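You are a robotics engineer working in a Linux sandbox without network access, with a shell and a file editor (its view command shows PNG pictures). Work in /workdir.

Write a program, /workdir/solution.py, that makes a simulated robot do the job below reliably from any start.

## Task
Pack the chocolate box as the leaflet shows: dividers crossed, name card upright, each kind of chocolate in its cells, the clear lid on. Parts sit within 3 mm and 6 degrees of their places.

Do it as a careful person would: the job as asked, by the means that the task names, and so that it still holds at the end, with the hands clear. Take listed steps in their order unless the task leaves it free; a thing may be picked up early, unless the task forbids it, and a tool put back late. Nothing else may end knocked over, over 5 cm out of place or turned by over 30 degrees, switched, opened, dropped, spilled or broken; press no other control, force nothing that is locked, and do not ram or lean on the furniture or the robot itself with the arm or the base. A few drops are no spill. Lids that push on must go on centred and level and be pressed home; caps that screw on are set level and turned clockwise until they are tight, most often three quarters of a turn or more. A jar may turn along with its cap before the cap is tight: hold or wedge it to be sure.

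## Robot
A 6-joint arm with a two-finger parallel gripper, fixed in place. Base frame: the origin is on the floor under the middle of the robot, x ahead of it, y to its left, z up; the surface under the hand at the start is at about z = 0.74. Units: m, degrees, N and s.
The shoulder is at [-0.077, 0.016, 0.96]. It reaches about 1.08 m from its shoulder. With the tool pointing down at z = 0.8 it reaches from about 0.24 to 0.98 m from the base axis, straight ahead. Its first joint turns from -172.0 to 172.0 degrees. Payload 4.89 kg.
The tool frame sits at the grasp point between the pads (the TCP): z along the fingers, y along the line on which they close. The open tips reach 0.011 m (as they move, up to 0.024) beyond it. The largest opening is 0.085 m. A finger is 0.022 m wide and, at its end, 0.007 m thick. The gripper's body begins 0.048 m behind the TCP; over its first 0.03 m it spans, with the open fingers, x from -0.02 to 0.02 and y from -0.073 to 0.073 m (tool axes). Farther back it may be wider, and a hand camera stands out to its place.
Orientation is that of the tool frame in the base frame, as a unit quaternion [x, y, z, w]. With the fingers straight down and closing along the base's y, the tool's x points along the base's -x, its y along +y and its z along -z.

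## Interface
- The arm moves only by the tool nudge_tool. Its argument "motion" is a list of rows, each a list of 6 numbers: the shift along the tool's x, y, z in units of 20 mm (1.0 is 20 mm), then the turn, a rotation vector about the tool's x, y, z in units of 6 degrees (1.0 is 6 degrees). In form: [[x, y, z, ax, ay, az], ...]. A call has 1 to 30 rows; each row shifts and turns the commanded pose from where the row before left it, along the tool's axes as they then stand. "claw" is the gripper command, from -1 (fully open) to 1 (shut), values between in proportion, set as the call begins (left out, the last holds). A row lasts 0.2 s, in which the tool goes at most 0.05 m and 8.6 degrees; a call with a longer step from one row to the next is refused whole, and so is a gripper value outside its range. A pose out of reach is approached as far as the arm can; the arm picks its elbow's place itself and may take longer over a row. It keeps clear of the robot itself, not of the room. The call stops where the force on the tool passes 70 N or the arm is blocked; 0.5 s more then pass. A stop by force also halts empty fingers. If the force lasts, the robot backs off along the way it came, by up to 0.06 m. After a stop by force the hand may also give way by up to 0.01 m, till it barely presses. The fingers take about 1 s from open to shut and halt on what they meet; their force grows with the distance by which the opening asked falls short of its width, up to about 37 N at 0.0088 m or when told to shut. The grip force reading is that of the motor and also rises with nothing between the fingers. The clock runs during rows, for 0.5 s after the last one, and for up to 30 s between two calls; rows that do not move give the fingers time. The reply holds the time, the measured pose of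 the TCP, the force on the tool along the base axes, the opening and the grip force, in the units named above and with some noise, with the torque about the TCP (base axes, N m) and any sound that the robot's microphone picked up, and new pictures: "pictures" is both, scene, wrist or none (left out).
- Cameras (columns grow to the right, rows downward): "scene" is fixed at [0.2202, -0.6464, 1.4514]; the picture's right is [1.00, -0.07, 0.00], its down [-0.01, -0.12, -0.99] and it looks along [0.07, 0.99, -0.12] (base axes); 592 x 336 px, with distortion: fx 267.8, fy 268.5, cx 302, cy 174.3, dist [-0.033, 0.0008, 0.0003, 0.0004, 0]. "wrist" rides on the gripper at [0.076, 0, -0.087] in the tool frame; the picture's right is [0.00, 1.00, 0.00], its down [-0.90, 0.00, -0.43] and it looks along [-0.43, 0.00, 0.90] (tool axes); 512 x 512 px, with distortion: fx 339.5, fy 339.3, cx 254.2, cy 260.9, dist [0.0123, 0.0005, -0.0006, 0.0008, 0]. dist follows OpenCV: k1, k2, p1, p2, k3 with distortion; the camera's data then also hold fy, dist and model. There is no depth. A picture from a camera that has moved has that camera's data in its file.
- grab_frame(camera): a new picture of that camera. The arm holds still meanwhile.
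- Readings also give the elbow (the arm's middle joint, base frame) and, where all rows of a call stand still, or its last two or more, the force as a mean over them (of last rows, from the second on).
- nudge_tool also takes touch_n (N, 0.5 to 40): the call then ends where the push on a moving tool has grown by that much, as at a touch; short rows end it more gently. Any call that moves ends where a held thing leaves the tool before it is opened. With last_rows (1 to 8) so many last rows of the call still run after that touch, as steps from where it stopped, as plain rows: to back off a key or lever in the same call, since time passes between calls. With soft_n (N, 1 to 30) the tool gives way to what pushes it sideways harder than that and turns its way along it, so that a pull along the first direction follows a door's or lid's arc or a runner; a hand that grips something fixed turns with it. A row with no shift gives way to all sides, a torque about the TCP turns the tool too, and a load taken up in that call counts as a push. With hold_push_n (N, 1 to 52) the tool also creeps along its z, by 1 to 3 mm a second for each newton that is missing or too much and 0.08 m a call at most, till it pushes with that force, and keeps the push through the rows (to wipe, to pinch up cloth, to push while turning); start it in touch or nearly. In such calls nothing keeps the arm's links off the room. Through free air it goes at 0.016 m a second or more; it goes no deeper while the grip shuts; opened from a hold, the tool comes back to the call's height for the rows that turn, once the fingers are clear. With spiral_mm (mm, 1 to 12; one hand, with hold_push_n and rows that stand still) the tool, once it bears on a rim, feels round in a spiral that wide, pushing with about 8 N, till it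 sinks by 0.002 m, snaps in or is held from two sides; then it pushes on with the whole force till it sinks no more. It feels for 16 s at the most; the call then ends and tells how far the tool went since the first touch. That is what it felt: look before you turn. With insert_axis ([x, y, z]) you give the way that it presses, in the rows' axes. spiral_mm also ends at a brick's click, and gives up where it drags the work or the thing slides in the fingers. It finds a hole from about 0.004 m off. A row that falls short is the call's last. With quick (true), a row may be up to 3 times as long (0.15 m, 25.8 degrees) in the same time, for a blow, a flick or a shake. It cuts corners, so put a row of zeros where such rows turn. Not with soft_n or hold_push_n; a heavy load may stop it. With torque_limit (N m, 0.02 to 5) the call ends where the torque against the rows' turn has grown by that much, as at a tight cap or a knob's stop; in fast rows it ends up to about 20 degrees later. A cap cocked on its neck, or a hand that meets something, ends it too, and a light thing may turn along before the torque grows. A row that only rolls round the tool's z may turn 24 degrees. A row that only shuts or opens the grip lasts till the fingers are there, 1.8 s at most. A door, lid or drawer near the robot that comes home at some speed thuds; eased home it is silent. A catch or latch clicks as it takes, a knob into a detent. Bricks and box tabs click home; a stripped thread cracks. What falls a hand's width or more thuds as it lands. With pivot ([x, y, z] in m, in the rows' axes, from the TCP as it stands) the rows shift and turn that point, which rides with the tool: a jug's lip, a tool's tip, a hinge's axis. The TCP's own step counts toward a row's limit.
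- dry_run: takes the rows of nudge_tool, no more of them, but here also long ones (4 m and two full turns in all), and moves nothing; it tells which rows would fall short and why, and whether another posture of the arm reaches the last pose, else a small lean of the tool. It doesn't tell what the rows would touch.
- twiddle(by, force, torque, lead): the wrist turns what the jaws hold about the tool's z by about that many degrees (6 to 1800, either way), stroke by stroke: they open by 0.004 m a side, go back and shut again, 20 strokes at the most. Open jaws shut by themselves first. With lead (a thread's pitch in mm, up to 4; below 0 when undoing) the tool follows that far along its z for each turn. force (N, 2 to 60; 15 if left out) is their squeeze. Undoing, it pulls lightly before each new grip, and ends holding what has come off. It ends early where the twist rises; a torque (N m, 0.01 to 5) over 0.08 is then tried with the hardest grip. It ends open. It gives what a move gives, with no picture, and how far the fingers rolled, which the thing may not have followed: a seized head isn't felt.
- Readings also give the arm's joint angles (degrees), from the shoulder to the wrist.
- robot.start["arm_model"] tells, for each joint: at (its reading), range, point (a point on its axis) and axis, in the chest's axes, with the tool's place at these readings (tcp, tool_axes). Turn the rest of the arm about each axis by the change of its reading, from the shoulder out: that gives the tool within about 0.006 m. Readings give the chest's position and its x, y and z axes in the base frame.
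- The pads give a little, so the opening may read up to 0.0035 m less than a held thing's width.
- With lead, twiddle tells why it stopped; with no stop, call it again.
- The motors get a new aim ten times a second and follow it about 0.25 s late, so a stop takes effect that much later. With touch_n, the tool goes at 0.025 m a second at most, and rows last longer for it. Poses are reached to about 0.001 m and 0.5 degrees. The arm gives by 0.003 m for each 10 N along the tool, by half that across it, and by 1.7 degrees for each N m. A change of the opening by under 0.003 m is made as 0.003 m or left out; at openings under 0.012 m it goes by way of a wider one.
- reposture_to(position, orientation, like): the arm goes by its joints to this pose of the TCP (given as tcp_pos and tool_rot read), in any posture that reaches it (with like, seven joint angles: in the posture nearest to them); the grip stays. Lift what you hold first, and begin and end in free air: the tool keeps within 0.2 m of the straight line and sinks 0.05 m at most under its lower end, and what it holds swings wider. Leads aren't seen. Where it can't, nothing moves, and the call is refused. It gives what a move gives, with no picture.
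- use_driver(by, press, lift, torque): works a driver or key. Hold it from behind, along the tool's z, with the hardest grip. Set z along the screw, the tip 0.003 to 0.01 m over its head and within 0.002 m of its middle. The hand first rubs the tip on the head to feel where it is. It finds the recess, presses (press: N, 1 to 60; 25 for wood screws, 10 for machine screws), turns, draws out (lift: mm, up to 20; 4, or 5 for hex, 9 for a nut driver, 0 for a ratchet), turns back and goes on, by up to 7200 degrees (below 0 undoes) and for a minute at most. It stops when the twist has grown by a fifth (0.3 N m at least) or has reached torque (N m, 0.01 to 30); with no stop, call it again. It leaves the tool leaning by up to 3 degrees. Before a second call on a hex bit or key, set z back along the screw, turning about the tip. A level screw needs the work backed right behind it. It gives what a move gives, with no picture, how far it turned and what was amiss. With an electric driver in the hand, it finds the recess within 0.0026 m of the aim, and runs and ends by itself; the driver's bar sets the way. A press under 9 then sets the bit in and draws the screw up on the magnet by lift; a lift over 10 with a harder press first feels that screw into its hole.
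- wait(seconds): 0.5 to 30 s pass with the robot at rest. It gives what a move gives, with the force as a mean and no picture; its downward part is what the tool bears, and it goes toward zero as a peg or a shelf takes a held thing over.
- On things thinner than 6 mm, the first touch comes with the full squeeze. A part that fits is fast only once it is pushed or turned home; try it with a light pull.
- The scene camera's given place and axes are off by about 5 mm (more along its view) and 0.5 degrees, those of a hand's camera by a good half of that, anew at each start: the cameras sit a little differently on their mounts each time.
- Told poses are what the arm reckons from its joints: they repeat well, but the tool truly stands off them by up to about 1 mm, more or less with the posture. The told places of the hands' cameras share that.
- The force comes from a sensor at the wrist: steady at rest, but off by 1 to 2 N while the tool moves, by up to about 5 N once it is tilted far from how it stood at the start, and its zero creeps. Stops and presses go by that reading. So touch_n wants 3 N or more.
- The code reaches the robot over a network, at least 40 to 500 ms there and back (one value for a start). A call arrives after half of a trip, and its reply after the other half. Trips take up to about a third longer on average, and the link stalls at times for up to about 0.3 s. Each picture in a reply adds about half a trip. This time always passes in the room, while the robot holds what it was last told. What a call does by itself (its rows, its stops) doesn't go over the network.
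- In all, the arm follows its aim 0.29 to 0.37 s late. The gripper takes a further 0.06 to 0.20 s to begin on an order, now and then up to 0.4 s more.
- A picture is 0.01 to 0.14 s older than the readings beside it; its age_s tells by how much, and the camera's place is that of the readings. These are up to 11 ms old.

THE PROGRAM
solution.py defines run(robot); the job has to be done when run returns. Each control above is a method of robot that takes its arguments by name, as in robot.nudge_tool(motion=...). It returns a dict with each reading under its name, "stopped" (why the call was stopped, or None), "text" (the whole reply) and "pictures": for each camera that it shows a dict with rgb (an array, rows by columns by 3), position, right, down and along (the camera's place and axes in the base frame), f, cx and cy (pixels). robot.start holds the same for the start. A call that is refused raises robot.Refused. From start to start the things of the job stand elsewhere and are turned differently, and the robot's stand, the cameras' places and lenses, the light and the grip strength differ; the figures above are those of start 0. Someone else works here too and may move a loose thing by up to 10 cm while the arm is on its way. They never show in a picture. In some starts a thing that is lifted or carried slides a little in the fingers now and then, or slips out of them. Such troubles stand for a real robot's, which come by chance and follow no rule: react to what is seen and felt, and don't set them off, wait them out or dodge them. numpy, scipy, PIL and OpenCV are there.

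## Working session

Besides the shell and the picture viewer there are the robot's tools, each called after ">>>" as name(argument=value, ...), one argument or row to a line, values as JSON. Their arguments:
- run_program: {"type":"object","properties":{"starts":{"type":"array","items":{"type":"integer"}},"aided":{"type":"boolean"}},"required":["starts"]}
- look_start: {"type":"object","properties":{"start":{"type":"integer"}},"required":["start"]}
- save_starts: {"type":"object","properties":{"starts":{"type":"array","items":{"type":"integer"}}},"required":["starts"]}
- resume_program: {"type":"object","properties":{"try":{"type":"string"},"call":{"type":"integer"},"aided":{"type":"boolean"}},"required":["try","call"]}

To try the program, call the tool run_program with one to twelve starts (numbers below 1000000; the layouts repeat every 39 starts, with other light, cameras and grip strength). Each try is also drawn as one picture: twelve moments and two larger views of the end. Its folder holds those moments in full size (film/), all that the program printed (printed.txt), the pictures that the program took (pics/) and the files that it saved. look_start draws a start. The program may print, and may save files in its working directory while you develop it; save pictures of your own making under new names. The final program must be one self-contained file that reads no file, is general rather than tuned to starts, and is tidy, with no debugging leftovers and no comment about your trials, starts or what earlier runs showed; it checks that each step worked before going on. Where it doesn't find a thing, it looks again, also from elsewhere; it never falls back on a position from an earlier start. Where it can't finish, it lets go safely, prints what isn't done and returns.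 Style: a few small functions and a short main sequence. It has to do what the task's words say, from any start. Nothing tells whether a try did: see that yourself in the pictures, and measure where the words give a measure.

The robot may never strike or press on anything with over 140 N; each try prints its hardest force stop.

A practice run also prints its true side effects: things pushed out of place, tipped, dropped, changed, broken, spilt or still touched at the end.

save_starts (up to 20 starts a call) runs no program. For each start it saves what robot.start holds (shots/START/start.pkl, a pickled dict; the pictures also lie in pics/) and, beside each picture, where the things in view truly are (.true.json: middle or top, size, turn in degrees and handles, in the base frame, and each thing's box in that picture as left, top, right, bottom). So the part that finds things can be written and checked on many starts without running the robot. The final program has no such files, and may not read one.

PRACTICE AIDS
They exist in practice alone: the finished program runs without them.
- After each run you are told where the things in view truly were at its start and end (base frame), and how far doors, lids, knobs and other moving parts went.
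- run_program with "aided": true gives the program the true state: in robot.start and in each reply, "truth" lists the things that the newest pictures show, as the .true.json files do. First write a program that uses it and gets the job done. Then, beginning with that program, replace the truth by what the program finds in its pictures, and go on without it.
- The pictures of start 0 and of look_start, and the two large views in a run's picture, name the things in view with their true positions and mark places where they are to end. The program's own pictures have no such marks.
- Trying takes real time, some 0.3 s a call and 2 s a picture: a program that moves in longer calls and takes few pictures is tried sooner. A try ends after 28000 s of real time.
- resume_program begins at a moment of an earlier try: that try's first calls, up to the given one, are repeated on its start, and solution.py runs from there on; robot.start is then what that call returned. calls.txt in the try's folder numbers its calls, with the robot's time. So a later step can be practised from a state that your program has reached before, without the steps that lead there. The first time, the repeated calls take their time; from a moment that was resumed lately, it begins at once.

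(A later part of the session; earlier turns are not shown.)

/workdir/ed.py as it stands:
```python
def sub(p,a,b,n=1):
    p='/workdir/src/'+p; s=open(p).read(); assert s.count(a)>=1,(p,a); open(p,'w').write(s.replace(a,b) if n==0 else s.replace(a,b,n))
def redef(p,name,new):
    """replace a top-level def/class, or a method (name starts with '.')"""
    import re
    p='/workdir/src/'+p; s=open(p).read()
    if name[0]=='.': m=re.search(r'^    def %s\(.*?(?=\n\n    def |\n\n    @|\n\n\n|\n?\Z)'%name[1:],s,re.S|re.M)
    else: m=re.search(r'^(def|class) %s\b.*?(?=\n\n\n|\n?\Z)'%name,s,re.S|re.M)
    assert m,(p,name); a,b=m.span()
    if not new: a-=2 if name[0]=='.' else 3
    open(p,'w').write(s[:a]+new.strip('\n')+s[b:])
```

```bash
cd /workdir && cat tmp/e45.py && cat src/h_fallen.py
```

```text
from ed import *
redef('h_fallen.py','recover','''
def swap_twins(scene, part, twin):
    """Let a divider that still stands take the turn of its fallen twin; returns its pose."""
    part.slot, twin.slot, part.trail, twin.trail = twin.slot, part.slot, [], part.trail
    return scene.rack.pose @ part.slot


def shift_card(hand, scene):
    """Move the card to an empty slot at the far end of the rack."""
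    card = scene.parts[-1]
    hold = take_part(hand, scene, card, scene.rack.pose @ card.slot)
    card.slot = inv(level(0, 0.16, 0)) @ card.slot
    hand.set_down(scene.rack.pose @ card.slot @ inv(hold))
    card.trail = []
    scene.note_taken()


def recover(hand, scene, part):
    """Find a part that has left its slot and set it on its lower edge if it has fallen; returns its pose."""
    for _ in range(6):
        frame = find_part(hand, scene, part)
        (tool, hold, opening), merit = plan_rescue(scene, part, frame)
        central, place = abs(hold[0, 3]) < 0.006, put(frame, (0, 0, 0.008))
        if tilt_of(frame) < 9 * DEG and abs(frame[2, 0]) < 0.02 and central:
            return level(*place - (0, 0, 0.008), yaw_of(frame))
        on_rack = covers(scene.rack, place, (45, 92))
        waiting = [each for each in scene.parts if not each.trail and on_rack and merit < -5]
        if waiting and waiting[0].name == part.name:
            return swap_twins(scene, part, waiting[0])
        if waiting and waiting[0].is_card and waiting[0].slot[1, 3] > 0 < put(inv(scene.rack.pose), place)[1]:
            shift_card(hand, scene)
        elif merit < -5 - scene.visits(place) and abs(frame[2, 1]) > 0.5 and not on_rack:
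            scene.visited.append(place)
            (drag_clear if lies_flat(frame) else push_off)(hand, scene, part, frame)
        else:
            set_up(hand, scene, part, place, *take_fallen(hand, scene, part, tool, hold, opening))
    raise Trouble(f"the {part.name} will not stand")
''')
# ---------------------------------------------------------------- what has slipped out of the fingers

def tipped(angle):
    return pose(turn=(angle * DEG, 0, 0))


def masked(view, scene):
    """The picture with the standing parts hidden, so that they are not mistaken for a fallen one."""
    view.hidden |= view.covered([put(frame, part.shape[0]) for part, frame in scene.standing()], np.eye(4), 4)
    return view


def sightings(hand, scene, thing, colour, footprints, height):
    """Level poses near a thing's trail in which its colour fills one of these footprints, the clearest first."""
    ends = np.linspace(thing.trail[0], thing.trail[-1], 9) * (1, 1, 0) + (0, 0, TABLE + height)
    turn = next(scene.glances) * DEG
    views = [masked(hand.look_at(place, 0.34, bearing(place) + turn + aside), scene)
             for aside, place in zip((-0.4, 0, 0.4), ends[::4])]
    charts = [Chart([view], colour, ends[4], 0.2 + norm(ends[0] - ends[4]), 0.002) for view in views]
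    points = charts[0].points
    weight = ramp(norm(points[..., None, :] - ends, axis=-1).min(-1), 0.2, 0.08) * ramp(scene.behind(points), 0.1, 0.05)
    for _ in range(4):
        frame, _ = best_of(chart.best(shape, np.arange(0, 180, 4) * DEG, weight)
                           for chart, shape in product(charts, footprints))
        yield frame
        weight = weight * (norm(put(inv(frame), points)[..., :2] * (0.3, 1), axis=-1) > 0.02)


def find_fallen(hand, scene, thing, looks, guesses):
    """The pose of a thing that may lie any way, and the pictures that show it.

    `looks` are its colour, that of its outline, its footprints and their height; `guesses` are relative to a sighting.
    """
    colour, edge, footprints, height = looks
    hand.grip(0.085)
    for sighting in sightings(hand, scene, thing, colour, footprints, height):
        place = raised(sighting, height)[:3, 3]
        views = [masked(hand.look_at(place, 0.21, bearing(place) + turn * DEG, slant * DEG), scene)
                 for turn, slant in ((-70, 30), (0, 36), (0, 8), (70, 30))]
        frame, match = best_of(fit_free(views, thing.shape, edge, sighting @ guess) for guess in guesses)
        if match > 0.55:
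            return frame, views
    raise Trouble(f"the {thing.name} is not to be seen")


def fit_free(views, shape, colour, guess):
    """A thing's pose near a guess, turning about the middle of its corners, and how well it fits."""
    middle = pose(np.vstack(shape).mean(0))

    def place(numbers, _=None):
        return guess @ middle @ pose(numbers[:3], numbers[3:]) @ inv(middle)

    numbers, match = fit(views, shape, colour, place, (0.015, 0.01, 0.01, 0.3, 0.1, 0.1), (24, 14, 8, 4, 3))
    seen = np.mean([view.shows(view.pixels(put(place(numbers), np.vstack(shape) * along))) for view in views
                    for along in np.linspace((0, 1, 1), (1, 1, 1), 6)])
    sunk = TABLE - put(place(numbers), np.vstack(shape))[:, 2].min()
    return place(numbers), match * ramp(seen, 0.1, 0.5) - 0.3 * ramp(sunk, 0.002, 0.006)


def mark_score(views, part, frame):
    """How well the pictures show a part's notches or berries where this pose has them."""
    points = put(frame, part.marks[:, None] + np.linspace(-2, 2, 9)[:, None] * (MM, 0, 0))
    total = 0
    for view in views:
        sight = put(inv(frame), view.camera[:3, 3])
        shown = tones(view.sample(view.pixels(points)))
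        marked = berry(*shown).mean(1) if part.is_card else 1 - gold(*shown).min(1)
        weight = ramp(abs(sight[1]) / norm(sight), 0.15, 0.7) * view.shows(view.pixels(points[:, 4]))
        total += np.mean(weight * (marked - 0.3))
    return total


def lies_flat(frame):
    return abs(frame[2, 1]) > np.cos(18 * DEG) * np.hypot(frame[2, 1], frame[2, 2])


def find_part(hand, scene, part):
    """How a part stands or lies that is no longer in its slot."""
    footprints = [part.shape, [put(tipped(90) @ inv(part.middle), part.shape[0])]]
    guesses = [raised(tipped(roll), height) @ inv(part.middle)
               for height in (0.006, 0.022) for roll in range(0, 180, 30)]
    frame, views = find_fallen(hand, scene, part, (part.colour, part.edge, footprints, 0.012), guesses)
    if lies_flat(frame):
        flatten = tipped(np.arctan(frame[2, 2] / frame[2, 1]) / DEG)
        frame = raised(frame @ part.middle @ flatten @ inv(part.middle), -0.0015)
    ways = [frame, frame @ part.middle @ tipped(180) @ inv(part.middle)]
    return max(ways, key=lambda way: mark_score(views, part, way) + 0.1 * way[2, 2])


def grips_on(part):
    """Grips by a part's faces or edges: the fingertips' frame with z toward the tool, opening, skews and cost."""
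    end = part.length / 2
    for x in [0] + [side * off for side in (-1, 1) for off in (0.015, 0.03, end - 0.02, end - 0.004)]:
        for side in (0, 180):
            start, cost = pose((x, 0, part.height / 2)) @ tipped(side), 10 * abs(x) + 2 * bool(x)
            yield start @ pose((0, 0, part.height / 2 - 0.007)), 0.019, (0, -15, 15, -30, 30), cost
            for slack in (0.005, 0.011):
                yield start @ tipped(90) @ pose((0, 0, -0.001)), part.height + slack, (0,), cost + 5.5 - 150 * slack


def plan_rescue(scene, part, frame):
    """The best grip on a part as it lies: (tool, hold, opening), merit."""
    options = []
    for grip, opening, skews, cost in grips_on(part):
        for skew, turn, lean in product(skews, (0, np.pi), (0, -14)):
            hold = holding(0.011 * abs(np.sin(lean * DEG)), turn, lean * DEG, opening) @ inv(grip)
            tool, merit = scene.easiest([frame @ grip @ tipped(skew) @ inv(grip)], hold, opening)
            options.append(((tool, hold, opening), merit - cost - abs(skew) / 7 - abs(lean) / 2))
    return best_of(options)


def spine(part):
    return np.linspace(-0.5, 0.5, 12)[:, None] * (part.length, 0, 0) + (0, 0, part.height / 2)


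def nudge_from(hand, scene, part, middle):
    """Bring the shut fingertips down to this level pose or near it, or to a touch."""
    spots = [middle @ level(x * MM, 0, 0, turn) for x in (0, -15, 15) for turn in (0, np.pi)]
    tool, _ = scene.easiest(spots, holding(0, 0, 0, 0), 0)
    if tool is None:
        raise Trouble(f"the {part.name} is out of reach")
    scene.tried.append(tool)
    hand.grip(0)
    hand.travel(raised(tool, 0.03))
    hand.lower(tool, step=0.002)


def drag_clear(hand, scene, part, frame):
    """Press on a part that lies flat beside something, and draw it away from that."""
    line = put(frame, spine(part))
    shifts = [level(0, 0, 0, turn * DEG)[:3, 0] * 0.03 for turn in range(0, 360, 20)]
    above = line + (0, 0, 0.012)
    shift = max(shifts, key=lambda each: sum(scene.clearance(above + each * way, AXIS).min() for way in (0.2, 0.6, 1)))
    nudge_from(hand, scene, part, level(*line.mean(0) + shift / 8 - (0, 0, 0.0035), yaw_of(frame)))
    hand.move(pose(shift) @ hand.aim, step=0.003, hold_push_n=4)
    hand.rise(0.03)
    part.trail = [line.mean(0) + shift]


def push_off(hand, scene, part, frame):
    """Push the raised edge of a leaning part off what it leans on."""
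    uphill = frame[:3, 2] * np.sign(frame[2, 2])
    edge = put(frame, (0, 0, part.height / 2)) + uphill * part.height / 2
    back = uphill * (1, 1, 0) / norm(uphill[:2])
    nudge_from(hand, scene, part, level(*edge + 0.011 * back - (0, 0, 0.004), yaw_of(frame)))
    hand.move(raised(hand.pose, 0.0005))
    hand.move(pose(-0.035 * back) @ hand.aim, step=0.003, touch_n=6)
    hand.rise(0.03)
    part.trail = [edge - 0.035 * back]


def topple(hand, hold, place):
    """Turn a grip by the edges into one by the faces; returns the new hold.

    With the tool pointing a little upward and the fingers eased, the part falls flat onto the lower finger.
    """
    side = -np.sign(hold[1, 2])
    way = bearing(place)
    upright = tool_pose(put(level(*AXIS[:2], TABLE, way), (0.5, 0, 0.25)), way - side * np.pi / 2)
    hand.travel(upright)
    hand.swivel(upright @ tipped(112 * side))
    hand.grip(hand.width + 0.006)
    hand.grip(0)
    hand.swivel(upright)
    if hand.width < 0.001:
        raise Slip("it slipped out of the fingers")
    hand.held = hand.width
    return pose((0, 0, finger_reach(0.003) - 0.002)) @ tipped(90 * side) @ pose(turn=rotation_between(np.eye(4), hold))


def take_fallen(hand, scene, part, tool, opening):
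    """Lift a part as it lies; tells whether the fingers have it by its edges."""
    if tool is None:
        raise Trouble(f"the {part.name} is out of reach")
    scene.tried.append(tool)
    hand.grip(opening)
    hand.travel(within_reach(tool @ pose((0, 0, -0.03))))
    by_edges = opening > part.height + 0.004
    depth, widths = (0.004, (part.height - 0.002, part.height + 0.002)) if by_edges else (0.001, THICKNESS)
    if hand.lower(tool @ pose((0, 0, depth)), step=0.002) > 0.008:
        raise Trouble(f"the fingers met something at the {part.name}")
    hand.take(part.name, *widths)
    part.trail = hand.trail
    hand.rise(0.03)
    return by_edges


def set_up(hand, scene, part, patch, hold):
    """Set a held part on a patch of table: on its lower edge if that can be, else flat."""
    ends = []
    for roll, cost in ((0, 0), (-150, 40), (-90, 40), (90, 40), (-15, 50), (15, 50), (180, 60), (165, 60)):
        lying = raised(tipped(roll), -put(tipped(roll), part.shape[0])[:, 2].min())
        frames = [level(*patch[:2], TABLE, bearing(patch) + turn * DEG) @ lying for turn in range(-140, -39, 10)]
        frames += [each @ level(0, 0, 0, np.pi) for each in frames if roll]
        end, merit = scene.easiest(frames, hold, 0.02, spine(part))
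        ends.append((end, merit - cost))
    end, _ = best_of(ends)
    if end is None:
        raise Trouble(f"the {part.name} cannot be set down")
    hand.set_down(end, 0.012)
    part.trail = [patch]


def recover(hand, scene, part):
    """Find a part that has left its slot and set it on its lower edge if it has fallen; returns its pose."""
    for _ in range(6):
        frame = find_part(hand, scene, part)
        (tool, hold, opening), merit = plan_rescue(scene, part, frame)
        central, place = abs(hold[0, 3]) < 0.006, put(frame, (0, 0, 0.008))
        if tilt_of(frame) < 9 * DEG and abs(frame[2, 0]) < 0.02 and central:
            return level(*place - (0, 0, 0.008), yaw_of(frame))
        if merit < -5 - 4 * scene.visits(place) and abs(frame[2, 1]) > 0.5:
            scene.visited.append(place)
            (drag_clear if lies_flat(frame) else push_off)(hand, scene, part, frame)
            continue
        patch = scene.free_place(place)
        if take_fallen(hand, scene, part, tool, opening) and central:
            hold = topple(hand, hold, patch)
        set_up(hand, scene, part, patch, hold)
    raise Trouble(f"the {part.name} will not stand")
```

```bash
cd /workdir && cat src/y_main.py && cat src/f_pack.py && cat src/zdev.py && cat tmp/drop.py tmp/d1.py
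```

```text
# ---------------------------------------------------------------- the job

def free_hand(hand):
    """Put back what the fingers still hold, and rise clear."""
    try:
        if hand.held:
            hand.rise(0.03)
            hand.travel(within_reach(raised(hand.origin, 0.03)))
            hand.lower(hand.origin)
            hand.let_go()
    except Trouble:
        pass
    hand.move(within_reach(raised(hand.aim, max(CARRY - hand.aim[2, 3], 0))), step=0.01)


def persist(hand, tries, step, *things):
    """Do a step, taking it up afresh when it goes wrong."""
    for _ in range(tries):
        try:
            return step(hand, *things)
        except (Trouble, hand.robot.Refused) as trouble:
            print(f"Trying again: {trouble}")
            free_hand(hand)
    raise Defeat("too many tries failed")


def run(robot):
    hand = Hand(robot)
    scene = Scene(hand.pose[:3, 3])
    steps = [("finding the box", 5, calibrate, scene.box), ("finding the parts", 5, scene.survey)]
    steps += [(part.name, 8, fit_part, scene, part) for part in scene.parts]
    steps += [("chocolates", 30, pack_chocolates, scene), ("lid", 8, close_box, scene)]
    try:
        while steps:
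            persist(hand, *steps[0][1:])
            steps.pop(0)
        print("The box is packed.")
    except Defeat as defeat:
        print(f"Stopped, as {defeat}. Not done:", ", ".join(step[0] for step in steps))
# ---------------------------------------------------------------- chocolates: moving them

def inspect(hand, scene, spot):
    """Look at a chocolate from two sides; returns its pose."""
    hand.grip(0.085)
    place, kind = spot.place, spot.kind
    scene.visited.append(place)
    for distance in (0.33, 0.15) if spot.score < 0.6 else (0.15,):
        views = [hand.look_at(place, distance, bearing(place) + turn * DEG, 30 * DEG) for turn in (30, -30)]
        scene.note(spot_chocolates(views, place, 0.16), place, 0.05)
        near = [each.place for each in scene.loose if each.kind is kind and norm(each.place - place) < 0.02]
        if not near:
            raise Trouble(f"no {kind.name} is where one seemed to be")
        place = near[0]
    frame, match = lie_of(views, kind, place)
    if match < 0.45:
        raise Trouble(f"it is unclear how the {kind.name} lies")
    return frame


def plan_direct(scene, cell, frame):
    """The best grip that takes an upright chocolate straight to its cell: (tool, hold), merit."""
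    kind, options = cell.kind, []
    for lean in np.array([0, -8, 8, -16, 16, -24, 24]) * DEG:
        hold = holding(kind.straight - 0.007, 0, lean)
        tool, merit = scene.easiest(kind.spun(frame), hold, kind.size + 0.007)
        ease = scene.easiest(kind.spun(raised(scene.box.pose @ cell.place, 0.005)), hold, kind.size + 0.004)[1]
        options.append(((tool, hold), merit + min(ease, 1) - 12 * abs(lean)))
    return best_of(options)


def plan_regrip(scene, kind, frame, place):
    """The best grip for setting a chocolate down at a place, upright if that can be: (tool, hold, last tool), merit."""
    options, tilts = [], ((0, 0), (12, 1), (-12, 1), (24, 2.5), (-24, 2.5), (90, 9), (-90, 9))
    for lean in np.arange(-180, 180, 8) * DEG:
        hold = holding(kind.straight / 2, 0, lean)
        tool, merit = scene.easiest(kind.spun(frame), hold, kind.size + 0.007)
        for tilt, cost in tilts if tool is not None else ():
            lying = pose(turn=(0, tilt * DEG, 0))
            ends = [level(*place[:2], TABLE - lowest(kind, lying), turn * DEG) @ lying for turn in range(0, 360, 30)]
            end, ease = scene.easiest(ends, hold, kind.size + 0.007)
            if end is not None:
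                options.append(((tool, hold, end), merit + ease - cost + 3 * abs(tool[2, 2]) + 3 * abs(end[2, 2])))
    if not options:
        raise Trouble(f"the {kind.name} is out of reach")
    return best_of(options)


def pick_chocolate(hand, scene, kind, frame, tool, hold):
    """Take a chocolate, after a last look from just above it; returns its pose in the tool's frame."""
    scene.tried.append(tool)
    hand.grip(kind.size + 0.007)
    hand.travel(within_reach(raised(tool, 0.035)))
    view = hand.look()
    shift, match = fit([view], kind.shape, kind.edge, lambda n, _: pose((*n, 0)) @ frame, (0.003, 0.003), (8, 4, 3))
    if match < 0.35 or norm(shift) > 0.005:
        raise Trouble(f"the {kind.name} has moved")
    tool = pose((*shift, 0)) @ tool
    hand.move(raised(tool, 0.022), step=0.006)
    if hand.lower(tool) > 0.006:
        raise Trouble(f"the fingers met something beside the {kind.name}")
    if hand.state["stopped"]:
        hand.rise(0.001)
    hand.take(kind.name, kind.size - 0.005, kind.size + 0.005)
    hold = pose((inv(hand.pose) @ tool)[:3, 3] * (1, 0, 1)) @ hold
    scene.loose = [each for each in scene.loose if norm((each.place - put(frame, MIDDLE[:3, 3]))[:2]) > 0.018]
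    hand.rise(0.03)
    return hold


def move_aside(hand, scene, kind, frame):
    """Set a chocolate down on a free patch of table, upright if one grip can do that; returns its spot."""
    place = scene.clear_patch(hand, frame[:3, 3])
    (tool, hold, end), _ = plan_regrip(scene, kind, frame, place)
    hand.set_down(end @ hold @ inv(pick_chocolate(hand, scene, kind, frame, tool, hold)))
    scene.loose.append(Spot(kind, np.r_[place[:2], TABLE + 0.017], 1))
    return scene.loose[-1]


def fetch(hand, scene, cell):
    """Take a chocolate for a cell, upright; returns its pose in the tool's frame."""
    kind = cell.kind
    spot = scene.likeliest(kind)[0]
    for _ in range(4):
        frame = inspect(hand, scene, spot)
        grip, merit = plan_direct(scene, cell, frame) if tilt_of(frame) < DEG else (None, -np.inf)
        if merit > -4:
            return pick_chocolate(hand, scene, kind, frame, *grip)
        spot = move_aside(hand, scene, kind, frame)
    raise Trouble(f"the {kind.name} will not stand upright")


def set_in_cell(hand, scene, cell, hold):
    """Lower a held chocolate until the fingertips are just above the dividers, and open them a little."""
    box, kind = scene.box, cell.kind
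    end = scene.easiest(kind.spun(raised(box.pose @ cell.place, 0.005)), hold, kind.size + 0.004)[0]
    if end is None:
        raise Trouble("the box is out of reach")
    way = inv(box.pose) @ raised(end, TABLE + 0.0237 - put(end, hand_points(kind.size))[:, 2].min())
    hover(hand, box, raised(way, 0.035))
    hand.move(raised(box.pose @ way, 0.025), step=0.01)
    if hand.lower(box.pose @ way) > 0.005:
        raise Trouble(f"the {kind.name} does not go into its cell")
    hand.let_go(0.005)
    cell.filled = True


def fit_cell(views, box, cell):
    """How far from a cell's middle its chocolate stands, and how well an upright one fits the pictures."""
    colour, top = cell.kind.top
    return fit(views, [top], colour, lambda n, _: box.pose @ cell.place @ level(*n, 0), (0.006, 0.006), (8, 4, 3))


def in_cell(view, box, cell):
    shift, match = fit_cell([view], box, cell)
    return match > 0.55 and norm(shift) < 0.0024


def densest(chart, wanted):
    """The wanted place of a chart round which a chocolate's breadth holds most of the colour, and that share."""
    chart.share *= wanted
    _, most, _, at = cv2.minMaxLoc(chart.around(0, 0.012))
    return chart.points[at[::-1]], most


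def find_stray(view, scene):
    """The kind, the place and the colour of a chocolate that lies in the box but not in a filled cell, or None."""
    finds = []
    for kind in KINDS:
        chart = Chart([view], kind.boxed, raised(scene.box.pose, 0.024)[:3, 3], 0.11, 0.001)
        local = put(inv(scene.box.pose), chart.points)[..., :2]
        wanted = (np.abs(local - (0, -0.009)) < (0.084, 0.059)).all(-1)
        for cell in [each for each in scene.cells if each.filled]:
            wanted &= norm(local - cell.place[:2, 3], axis=-1) > (0.018 if cell.kind is kind else 0.014)
        place, share = densest(chart, wanted)
        finds.append(((kind, place, kind.boxed), share))
    stray, share = best_of(finds)
    return stray if share > 0.35 else None


def find_on_top(hand, scene, kind):
    """The place of a chocolate that lies on the others, the lid or the rack, and the colour that shows it there."""
    packed = [put(cell.place, kind.shape[0]) for cell in scene.cells if cell.filled and cell.kind is kind]
    tops = ((scene.box, kind.boxed, packed, (80, 60), 0.034, 0.055),
            (scene.lid, kind.colour, LID, (88, 72), 0.05, 0),
            (scene.rack, kind.boxed, [], (45, 97), 0.026, 0))
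    for thing, colour, known, half_sides, height, aside in tops:
        ahead = bearing(thing.pose[:3, 3])
        view = hand.look_at(put(thing.pose, (0, aside, 0)), 0.27, ahead + wrap(yaw_of(thing.pose) - ahead, np.pi))
        view.hidden |= view.covered(known, thing.pose, 3)
        chart = Chart([view], colour, raised(thing.pose, height)[:3, 3], 0.12, 0.001)
        place, share = densest(chart, covers(thing, chart.points, half_sides))
        if share > 0.55:
            return place, colour
    raise Trouble(f"no {kind.name} is to be seen")


def middle_of(views, colour, place):
    """The point near a place round which the pictures together show most of a colour."""
    peaks = []
    for height in np.arange(0.016, max(0.048, place[2] - TABLE + 0.008), 0.002):
        charts = [Chart([view], colour, np.r_[place[:2], TABLE + height], 0.045, 0.0015) for view in views]
        near = ramp(norm((charts[0].points - place)[..., :2], axis=-1), 0.03, 0.014)
        total = sum(chart.around(0, radius) for chart in charts for radius in (0.012, 0.016))
        _, most, _, at = cv2.minMaxLoc(near * total)
        peaks.append((charts[0].points[at[::-1]], most))
    return best_of(peaks)[0]


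def centre_in_cell(hand, box, cell):
    """Bring a chocolate to the middle of its cell by closing the fingers loosely round it, both ways."""
    for turn in (0, np.pi / 2):
        tool = handiest(box.pose @ cell.place, holding(0.0182, turn, 0))
        hand.grip(cell.kind.size + 0.008)
        hand.travel(raised(tool, 0.025))
        hand.lower(tool, step=0.002)
        hand.grip(0.025 if cell.kind is PINK else cell.kind.size + 0.001)
        hand.let_go(0.005)
    cell.filled = True


def lift_out(hand, scene, kind, middle, patch):
    """Take a chocolate by what shows of it above the dividers, and set it on a patch of table."""
    frames = [level(*middle, turn * DEG) for turn in range(0, 360, 15)]
    tool, _ = scene.easiest(frames, holding(max(-0.006, TABLE + 0.021 - middle[2]), 0, 0), 0.034)
    if tool is None:
        raise Trouble("the box is out of reach")
    scene.tried.append(tool)
    hand.grip(0.034)
    hand.travel(raised(tool, 0.03))
    hand.lower(tool, step=0.002)
    if hand.state["stopped"]:
        hand.rise(0.001)
    hand.take(kind.name, 0.012, 0.033)
    hand.rise(0.03)
    hand.set_down(pose((*(patch - tool[:3, 3])[:2], 0)) @ raised(tool, TABLE + 0.015 - middle[2]), 0.012)
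    scene.loose.append(Spot(kind, np.r_[patch[:2], TABLE + 0.017], 0.7))


def clear_stray(hand, scene, kind, place, colour):
    """Take a stray chocolate back to the table; if it stands in a cell of its kind, first try to centre it."""
    patch, box = scene.clear_patch(hand, place), scene.box
    views = [hand.look_at(place, 0.17, bearing(place) + turn * DEG, 20 * DEG) for turn in (-90, 0, 90)]
    middle = middle_of(views, colour, place)
    cell = min(scene.cells, key=lambda each: norm(put(box.pose, each.place[:3, 3]) - middle))
    scene.visited.append(middle)
    at_home = kind is cell.kind and covers(box, middle, (84, 68)) and fit_cell(views, box, cell)[1] > 0.6
    if at_home and scene.visits(middle) % 2:
        centre_in_cell(hand, box, cell)
    else:
        lift_out(hand, scene, kind, middle, patch)


def review(hand, scene):
    """Check every filled cell, with a second and a third look if need be; returns a picture of the box."""
    box = scene.box
    hand.grip(0.085)
    view = seek(hand, box)
    for cell in [each for each in scene.cells if each.filled and not in_cell(view, box, each)]:
        place = put(box.pose @ cell.place, (0, 0, 0.02))
        looks = (hand.look_at(place, 0.2, bearing(place) + turn * DEG, 8 * DEG) for turn in (0, 60))
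        cell.filled = any(in_cell(each, box, cell) for each in looks)
    return view


def fill_cell(hand, scene, cell):
    """Fill a cell from the table; a chocolate that is missing there is looked for on top of things."""
    if scene.likeliest(cell.kind)[1] < 0.62:
        scene.survey(hand)
    if scene.likeliest(cell.kind)[0] is None:
        clear_stray(hand, scene, cell.kind, *find_on_top(hand, scene, cell.kind))
    else:
        set_in_cell(hand, scene, cell, fetch(hand, scene, cell))


def pack_chocolates(hand, scene):
    """Fill the cells from the back to the front, putting right whatever lies amiss."""
    card = scene.parts[-1]
    for _ in scene.rounds:
        view = review(hand, scene)
        stray, empty = find_stray(view, scene), [cell for cell in scene.cells if not cell.filled]
        if not in_place(view, card, scene.box):
            card.trail, card.fitted = hand.trail if card.fitted else card.trail, False
            fit_part(hand, scene, card)
        elif stray:
            clear_stray(hand, scene, *stray)
        elif empty:
            fill_cell(hand, scene, empty[0])
        else:
            return
    raise Defeat("the chocolates do not stay in their cells")
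import pickle, sys, time
_meta = []
def r3(x, k=1000, n=1): return np.round(np.array(x) * k, n).tolist()
def P(f): return f"{r3(f[:3,3])} yaw {yaw_of(f)/DEG:.2f} tilt {np.degrees(np.arccos(np.clip(f[2,2],-1,1))):.1f}"
_log = open('dev.txt', 'w')
def dbg(*a): print(*a, file=_log, flush=True)
_calls = [0]
class _Robot:
    def __init__(s, r): s.r = r; s.start = r.start; s.Refused = r.Refused
    def __getattr__(s, n):
        def f(**k):
            out = getattr(s.r, n)(**k); _calls[0] += 1
            if out.get('stopped') or 'touch_n' in k or 'claw' in k or 'hold_push_n' in k or 'sound' in out.get('text',''):
                dbg(f"   #{_calls[0]} {n} { {a:(round(b,3) if isinstance(b,float) else b) for a,b in k.items() if a!='motion'} } tcp {out.get('tcp_pos')} F {out.get('contact_force')} w {out.get('width')} g {out.get('grasp_force')} STOP {out.get('stopped')}", [l for l in out['text'].splitlines() if 'sound' in l])
            return out
        return f
_look = Hand.look
def _look2(self):
    v = _look(self); v.n = _calls[0]
    pic = {k: x for k, x in self.state['pictures']['wrist'].items() if k != 'rgb'}
    _meta.append(dict(n=v.n, pic=pic, mount=self.mount, tool=v.tool, width=v.width, by=sys._getframe(1).f_code.co_name, truth=self.state.get('truth')))
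    pickle.dump(_meta, open('meta.pkl', 'wb'))
    dbg(f"  look #{v.n} by {_meta[-1]['by']} t={self.state['time_s']}")
    return v
Hand.look = _look2
def _trace(name, owner=None):
    f = getattr(owner, name) if owner else globals()[name]
    def show(x):
        if isinstance(x, np.ndarray): return P(x) if x.shape == (4, 4) else str(r3(x, 1, 4))[:150] if x.ndim < 2 else '#'
        if isinstance(x, (tuple, list)): return '(' + ', '.join(show(y) for y in x[:14]) + ')'
        if isinstance(x, (float, np.floating)): return f'{x:.4f}'
        if hasattr(x, 'name'): return x.name + (' ' + P(x.pose) if getattr(x, 'pose', None) is not None else '')
        return str(x)[:60] if isinstance(x, (str, int, bool, np.bool_, type(None))) else '.'
    def g(*a, **k):
        t = time.process_time()
        try: out = f(*a, **k)
        except Trouble as e: dbg(f' {name} TROUBLE {e}'); raise
        dbg(f' {name}{show(a)} -> {show(out)} [{time.process_time()-t:.1f}s]'); return out
    if owner: setattr(owner, name, g)
    else: globals()[name] = g
_run = run
def run(robot):
    for n in 'calibrate front_score seek fit_slot fit_hold insert take_part in_place inspect lie_of plan_direct plan_regrip pick_chocolate set_in_cell find_part find_fallen plan_rescue topple drag_clear push_off take_fallen set_up mark_score recover recover_lid put_lid_on review clear_stray lift_out centre_in_cell find_on_top find_stray fit_cell middle_of press_home lid_is_on plan_lid take_lid close_box free_hand fit_part move_aside'.split():
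        if n in globals(): _trace(n)
    _trace('lower', Hand); _trace('track', Thing); _trace('fit', Thing)
    (globals().get('TEST') or _run)(_Robot(robot))
import random, inspect as _insp
DROP = dict(part=0, sweet=0, lid=0, stop=None, late=False)
_rng = random.Random()
_take, _send = Hand.take, Hand.send
def _take2(self, name, least, most):
    _take(self, name, least, most)
    if not hasattr(self, 'seeded'): _rng.seed(round(self.robot.start['tcp_pos'][0] * 1e4) + DROP.get('seed', 0) + int(self.robot.start['pictures']['wrist']['f'] * 100)); self.seeded = True; self.drops = {}
    by = [f.function for f in _insp.stack(0) if not f.function.startswith("_take")][0]; what = 'sweet' if 'choc' in name else 'lid' if 'lid' in name else 'part'
    self.fuse = None
    first = by in ('take_part', 'pick_chocolate', 'take_lid') and not {f.function for f in _insp.stack(0)} & {'move_aside', 'recover_lid'}
    if first and not getattr(self, 'dropped_last', False) and _rng.random() < DROP[what]:
        self.fuse = _rng.uniform(*DROP.get('span', (0.1, 1.0))); self.dropped_last = True
    elif first: self.dropped_last = False
def _send2(self, poses, **o):
    if getattr(self, 'fuse', None) is not None and self.held and len(poses) > 2 and norm((poses[-1] - poses[0])[:2, 3]) > 0.03:
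        k = max(1, int(self.fuse * (len(poses) - 1))); self.fuse = None
        _send(self, poses[:k + 1]); w = self.width
        if DROP.get('tip') and self.width < .006:
            a = _rng.uniform(-1, 1) * DROP['tip'] / 6 / 5; self.state = self.robot.nudge_tool(motion=[[0, 0, 0, a, 0, 0]] * 5); self.aim = self.pose
        dbg('DROP at', P(self.aim))
        self.robot.nudge_tool(motion=[STILL] * 3, claw=float(1 - (w + .012) / .0425)); self.state = self.robot.nudge_tool(motion=[STILL] * 5, claw=1.0)
        if k + 3 < len(poses) and not DROP.get('tip'): _send(self, poses[k:k + 3])
        return None
    return _send(self, poses, **o)
Hand.take, Hand.send = _take2, _send2
def TEST(robot):
    if DROP['stop'] == 'parts':
        global pack_chocolates, close_box
        pack_chocolates = close_box = lambda *a: None
    _run(robot)
DROP.update(part=.6, tip=20, stop='parts', seed=5)
def _take3(self, name, least, most):
    _take2(self, name, least, most)
    if self.fuse is not None and least < .005:
        self.fuse = None
        goal = pose((_rng.uniform(-.01, .01), _rng.uniform(-.01, .01), 0)) @ raised(self.aim, _rng.uniform(.015, .09))
        self.move(raised(self.aim, .012), goal @ tipped(_rng.uniform(-1, 1) * DROP['tip']), step=.01); w = self.width
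        dbg('DROP at', P(self.aim))
        self.robot.nudge_tool(motion=[STILL] * 3, claw=float(1 - (w + .012) / .0425)); self.move(raised(self.aim, .03)) if False else None
        self.state = self.robot.nudge_tool(motion=[[0, 0, -.5, 0, 0, 0]] * 3); self.state = self.robot.nudge_tool(motion=[STILL] * 5, claw=1.0); self.aim = self.pose
        self.trail.append(self.aim[:3, 3])
Hand.take = _take3
```

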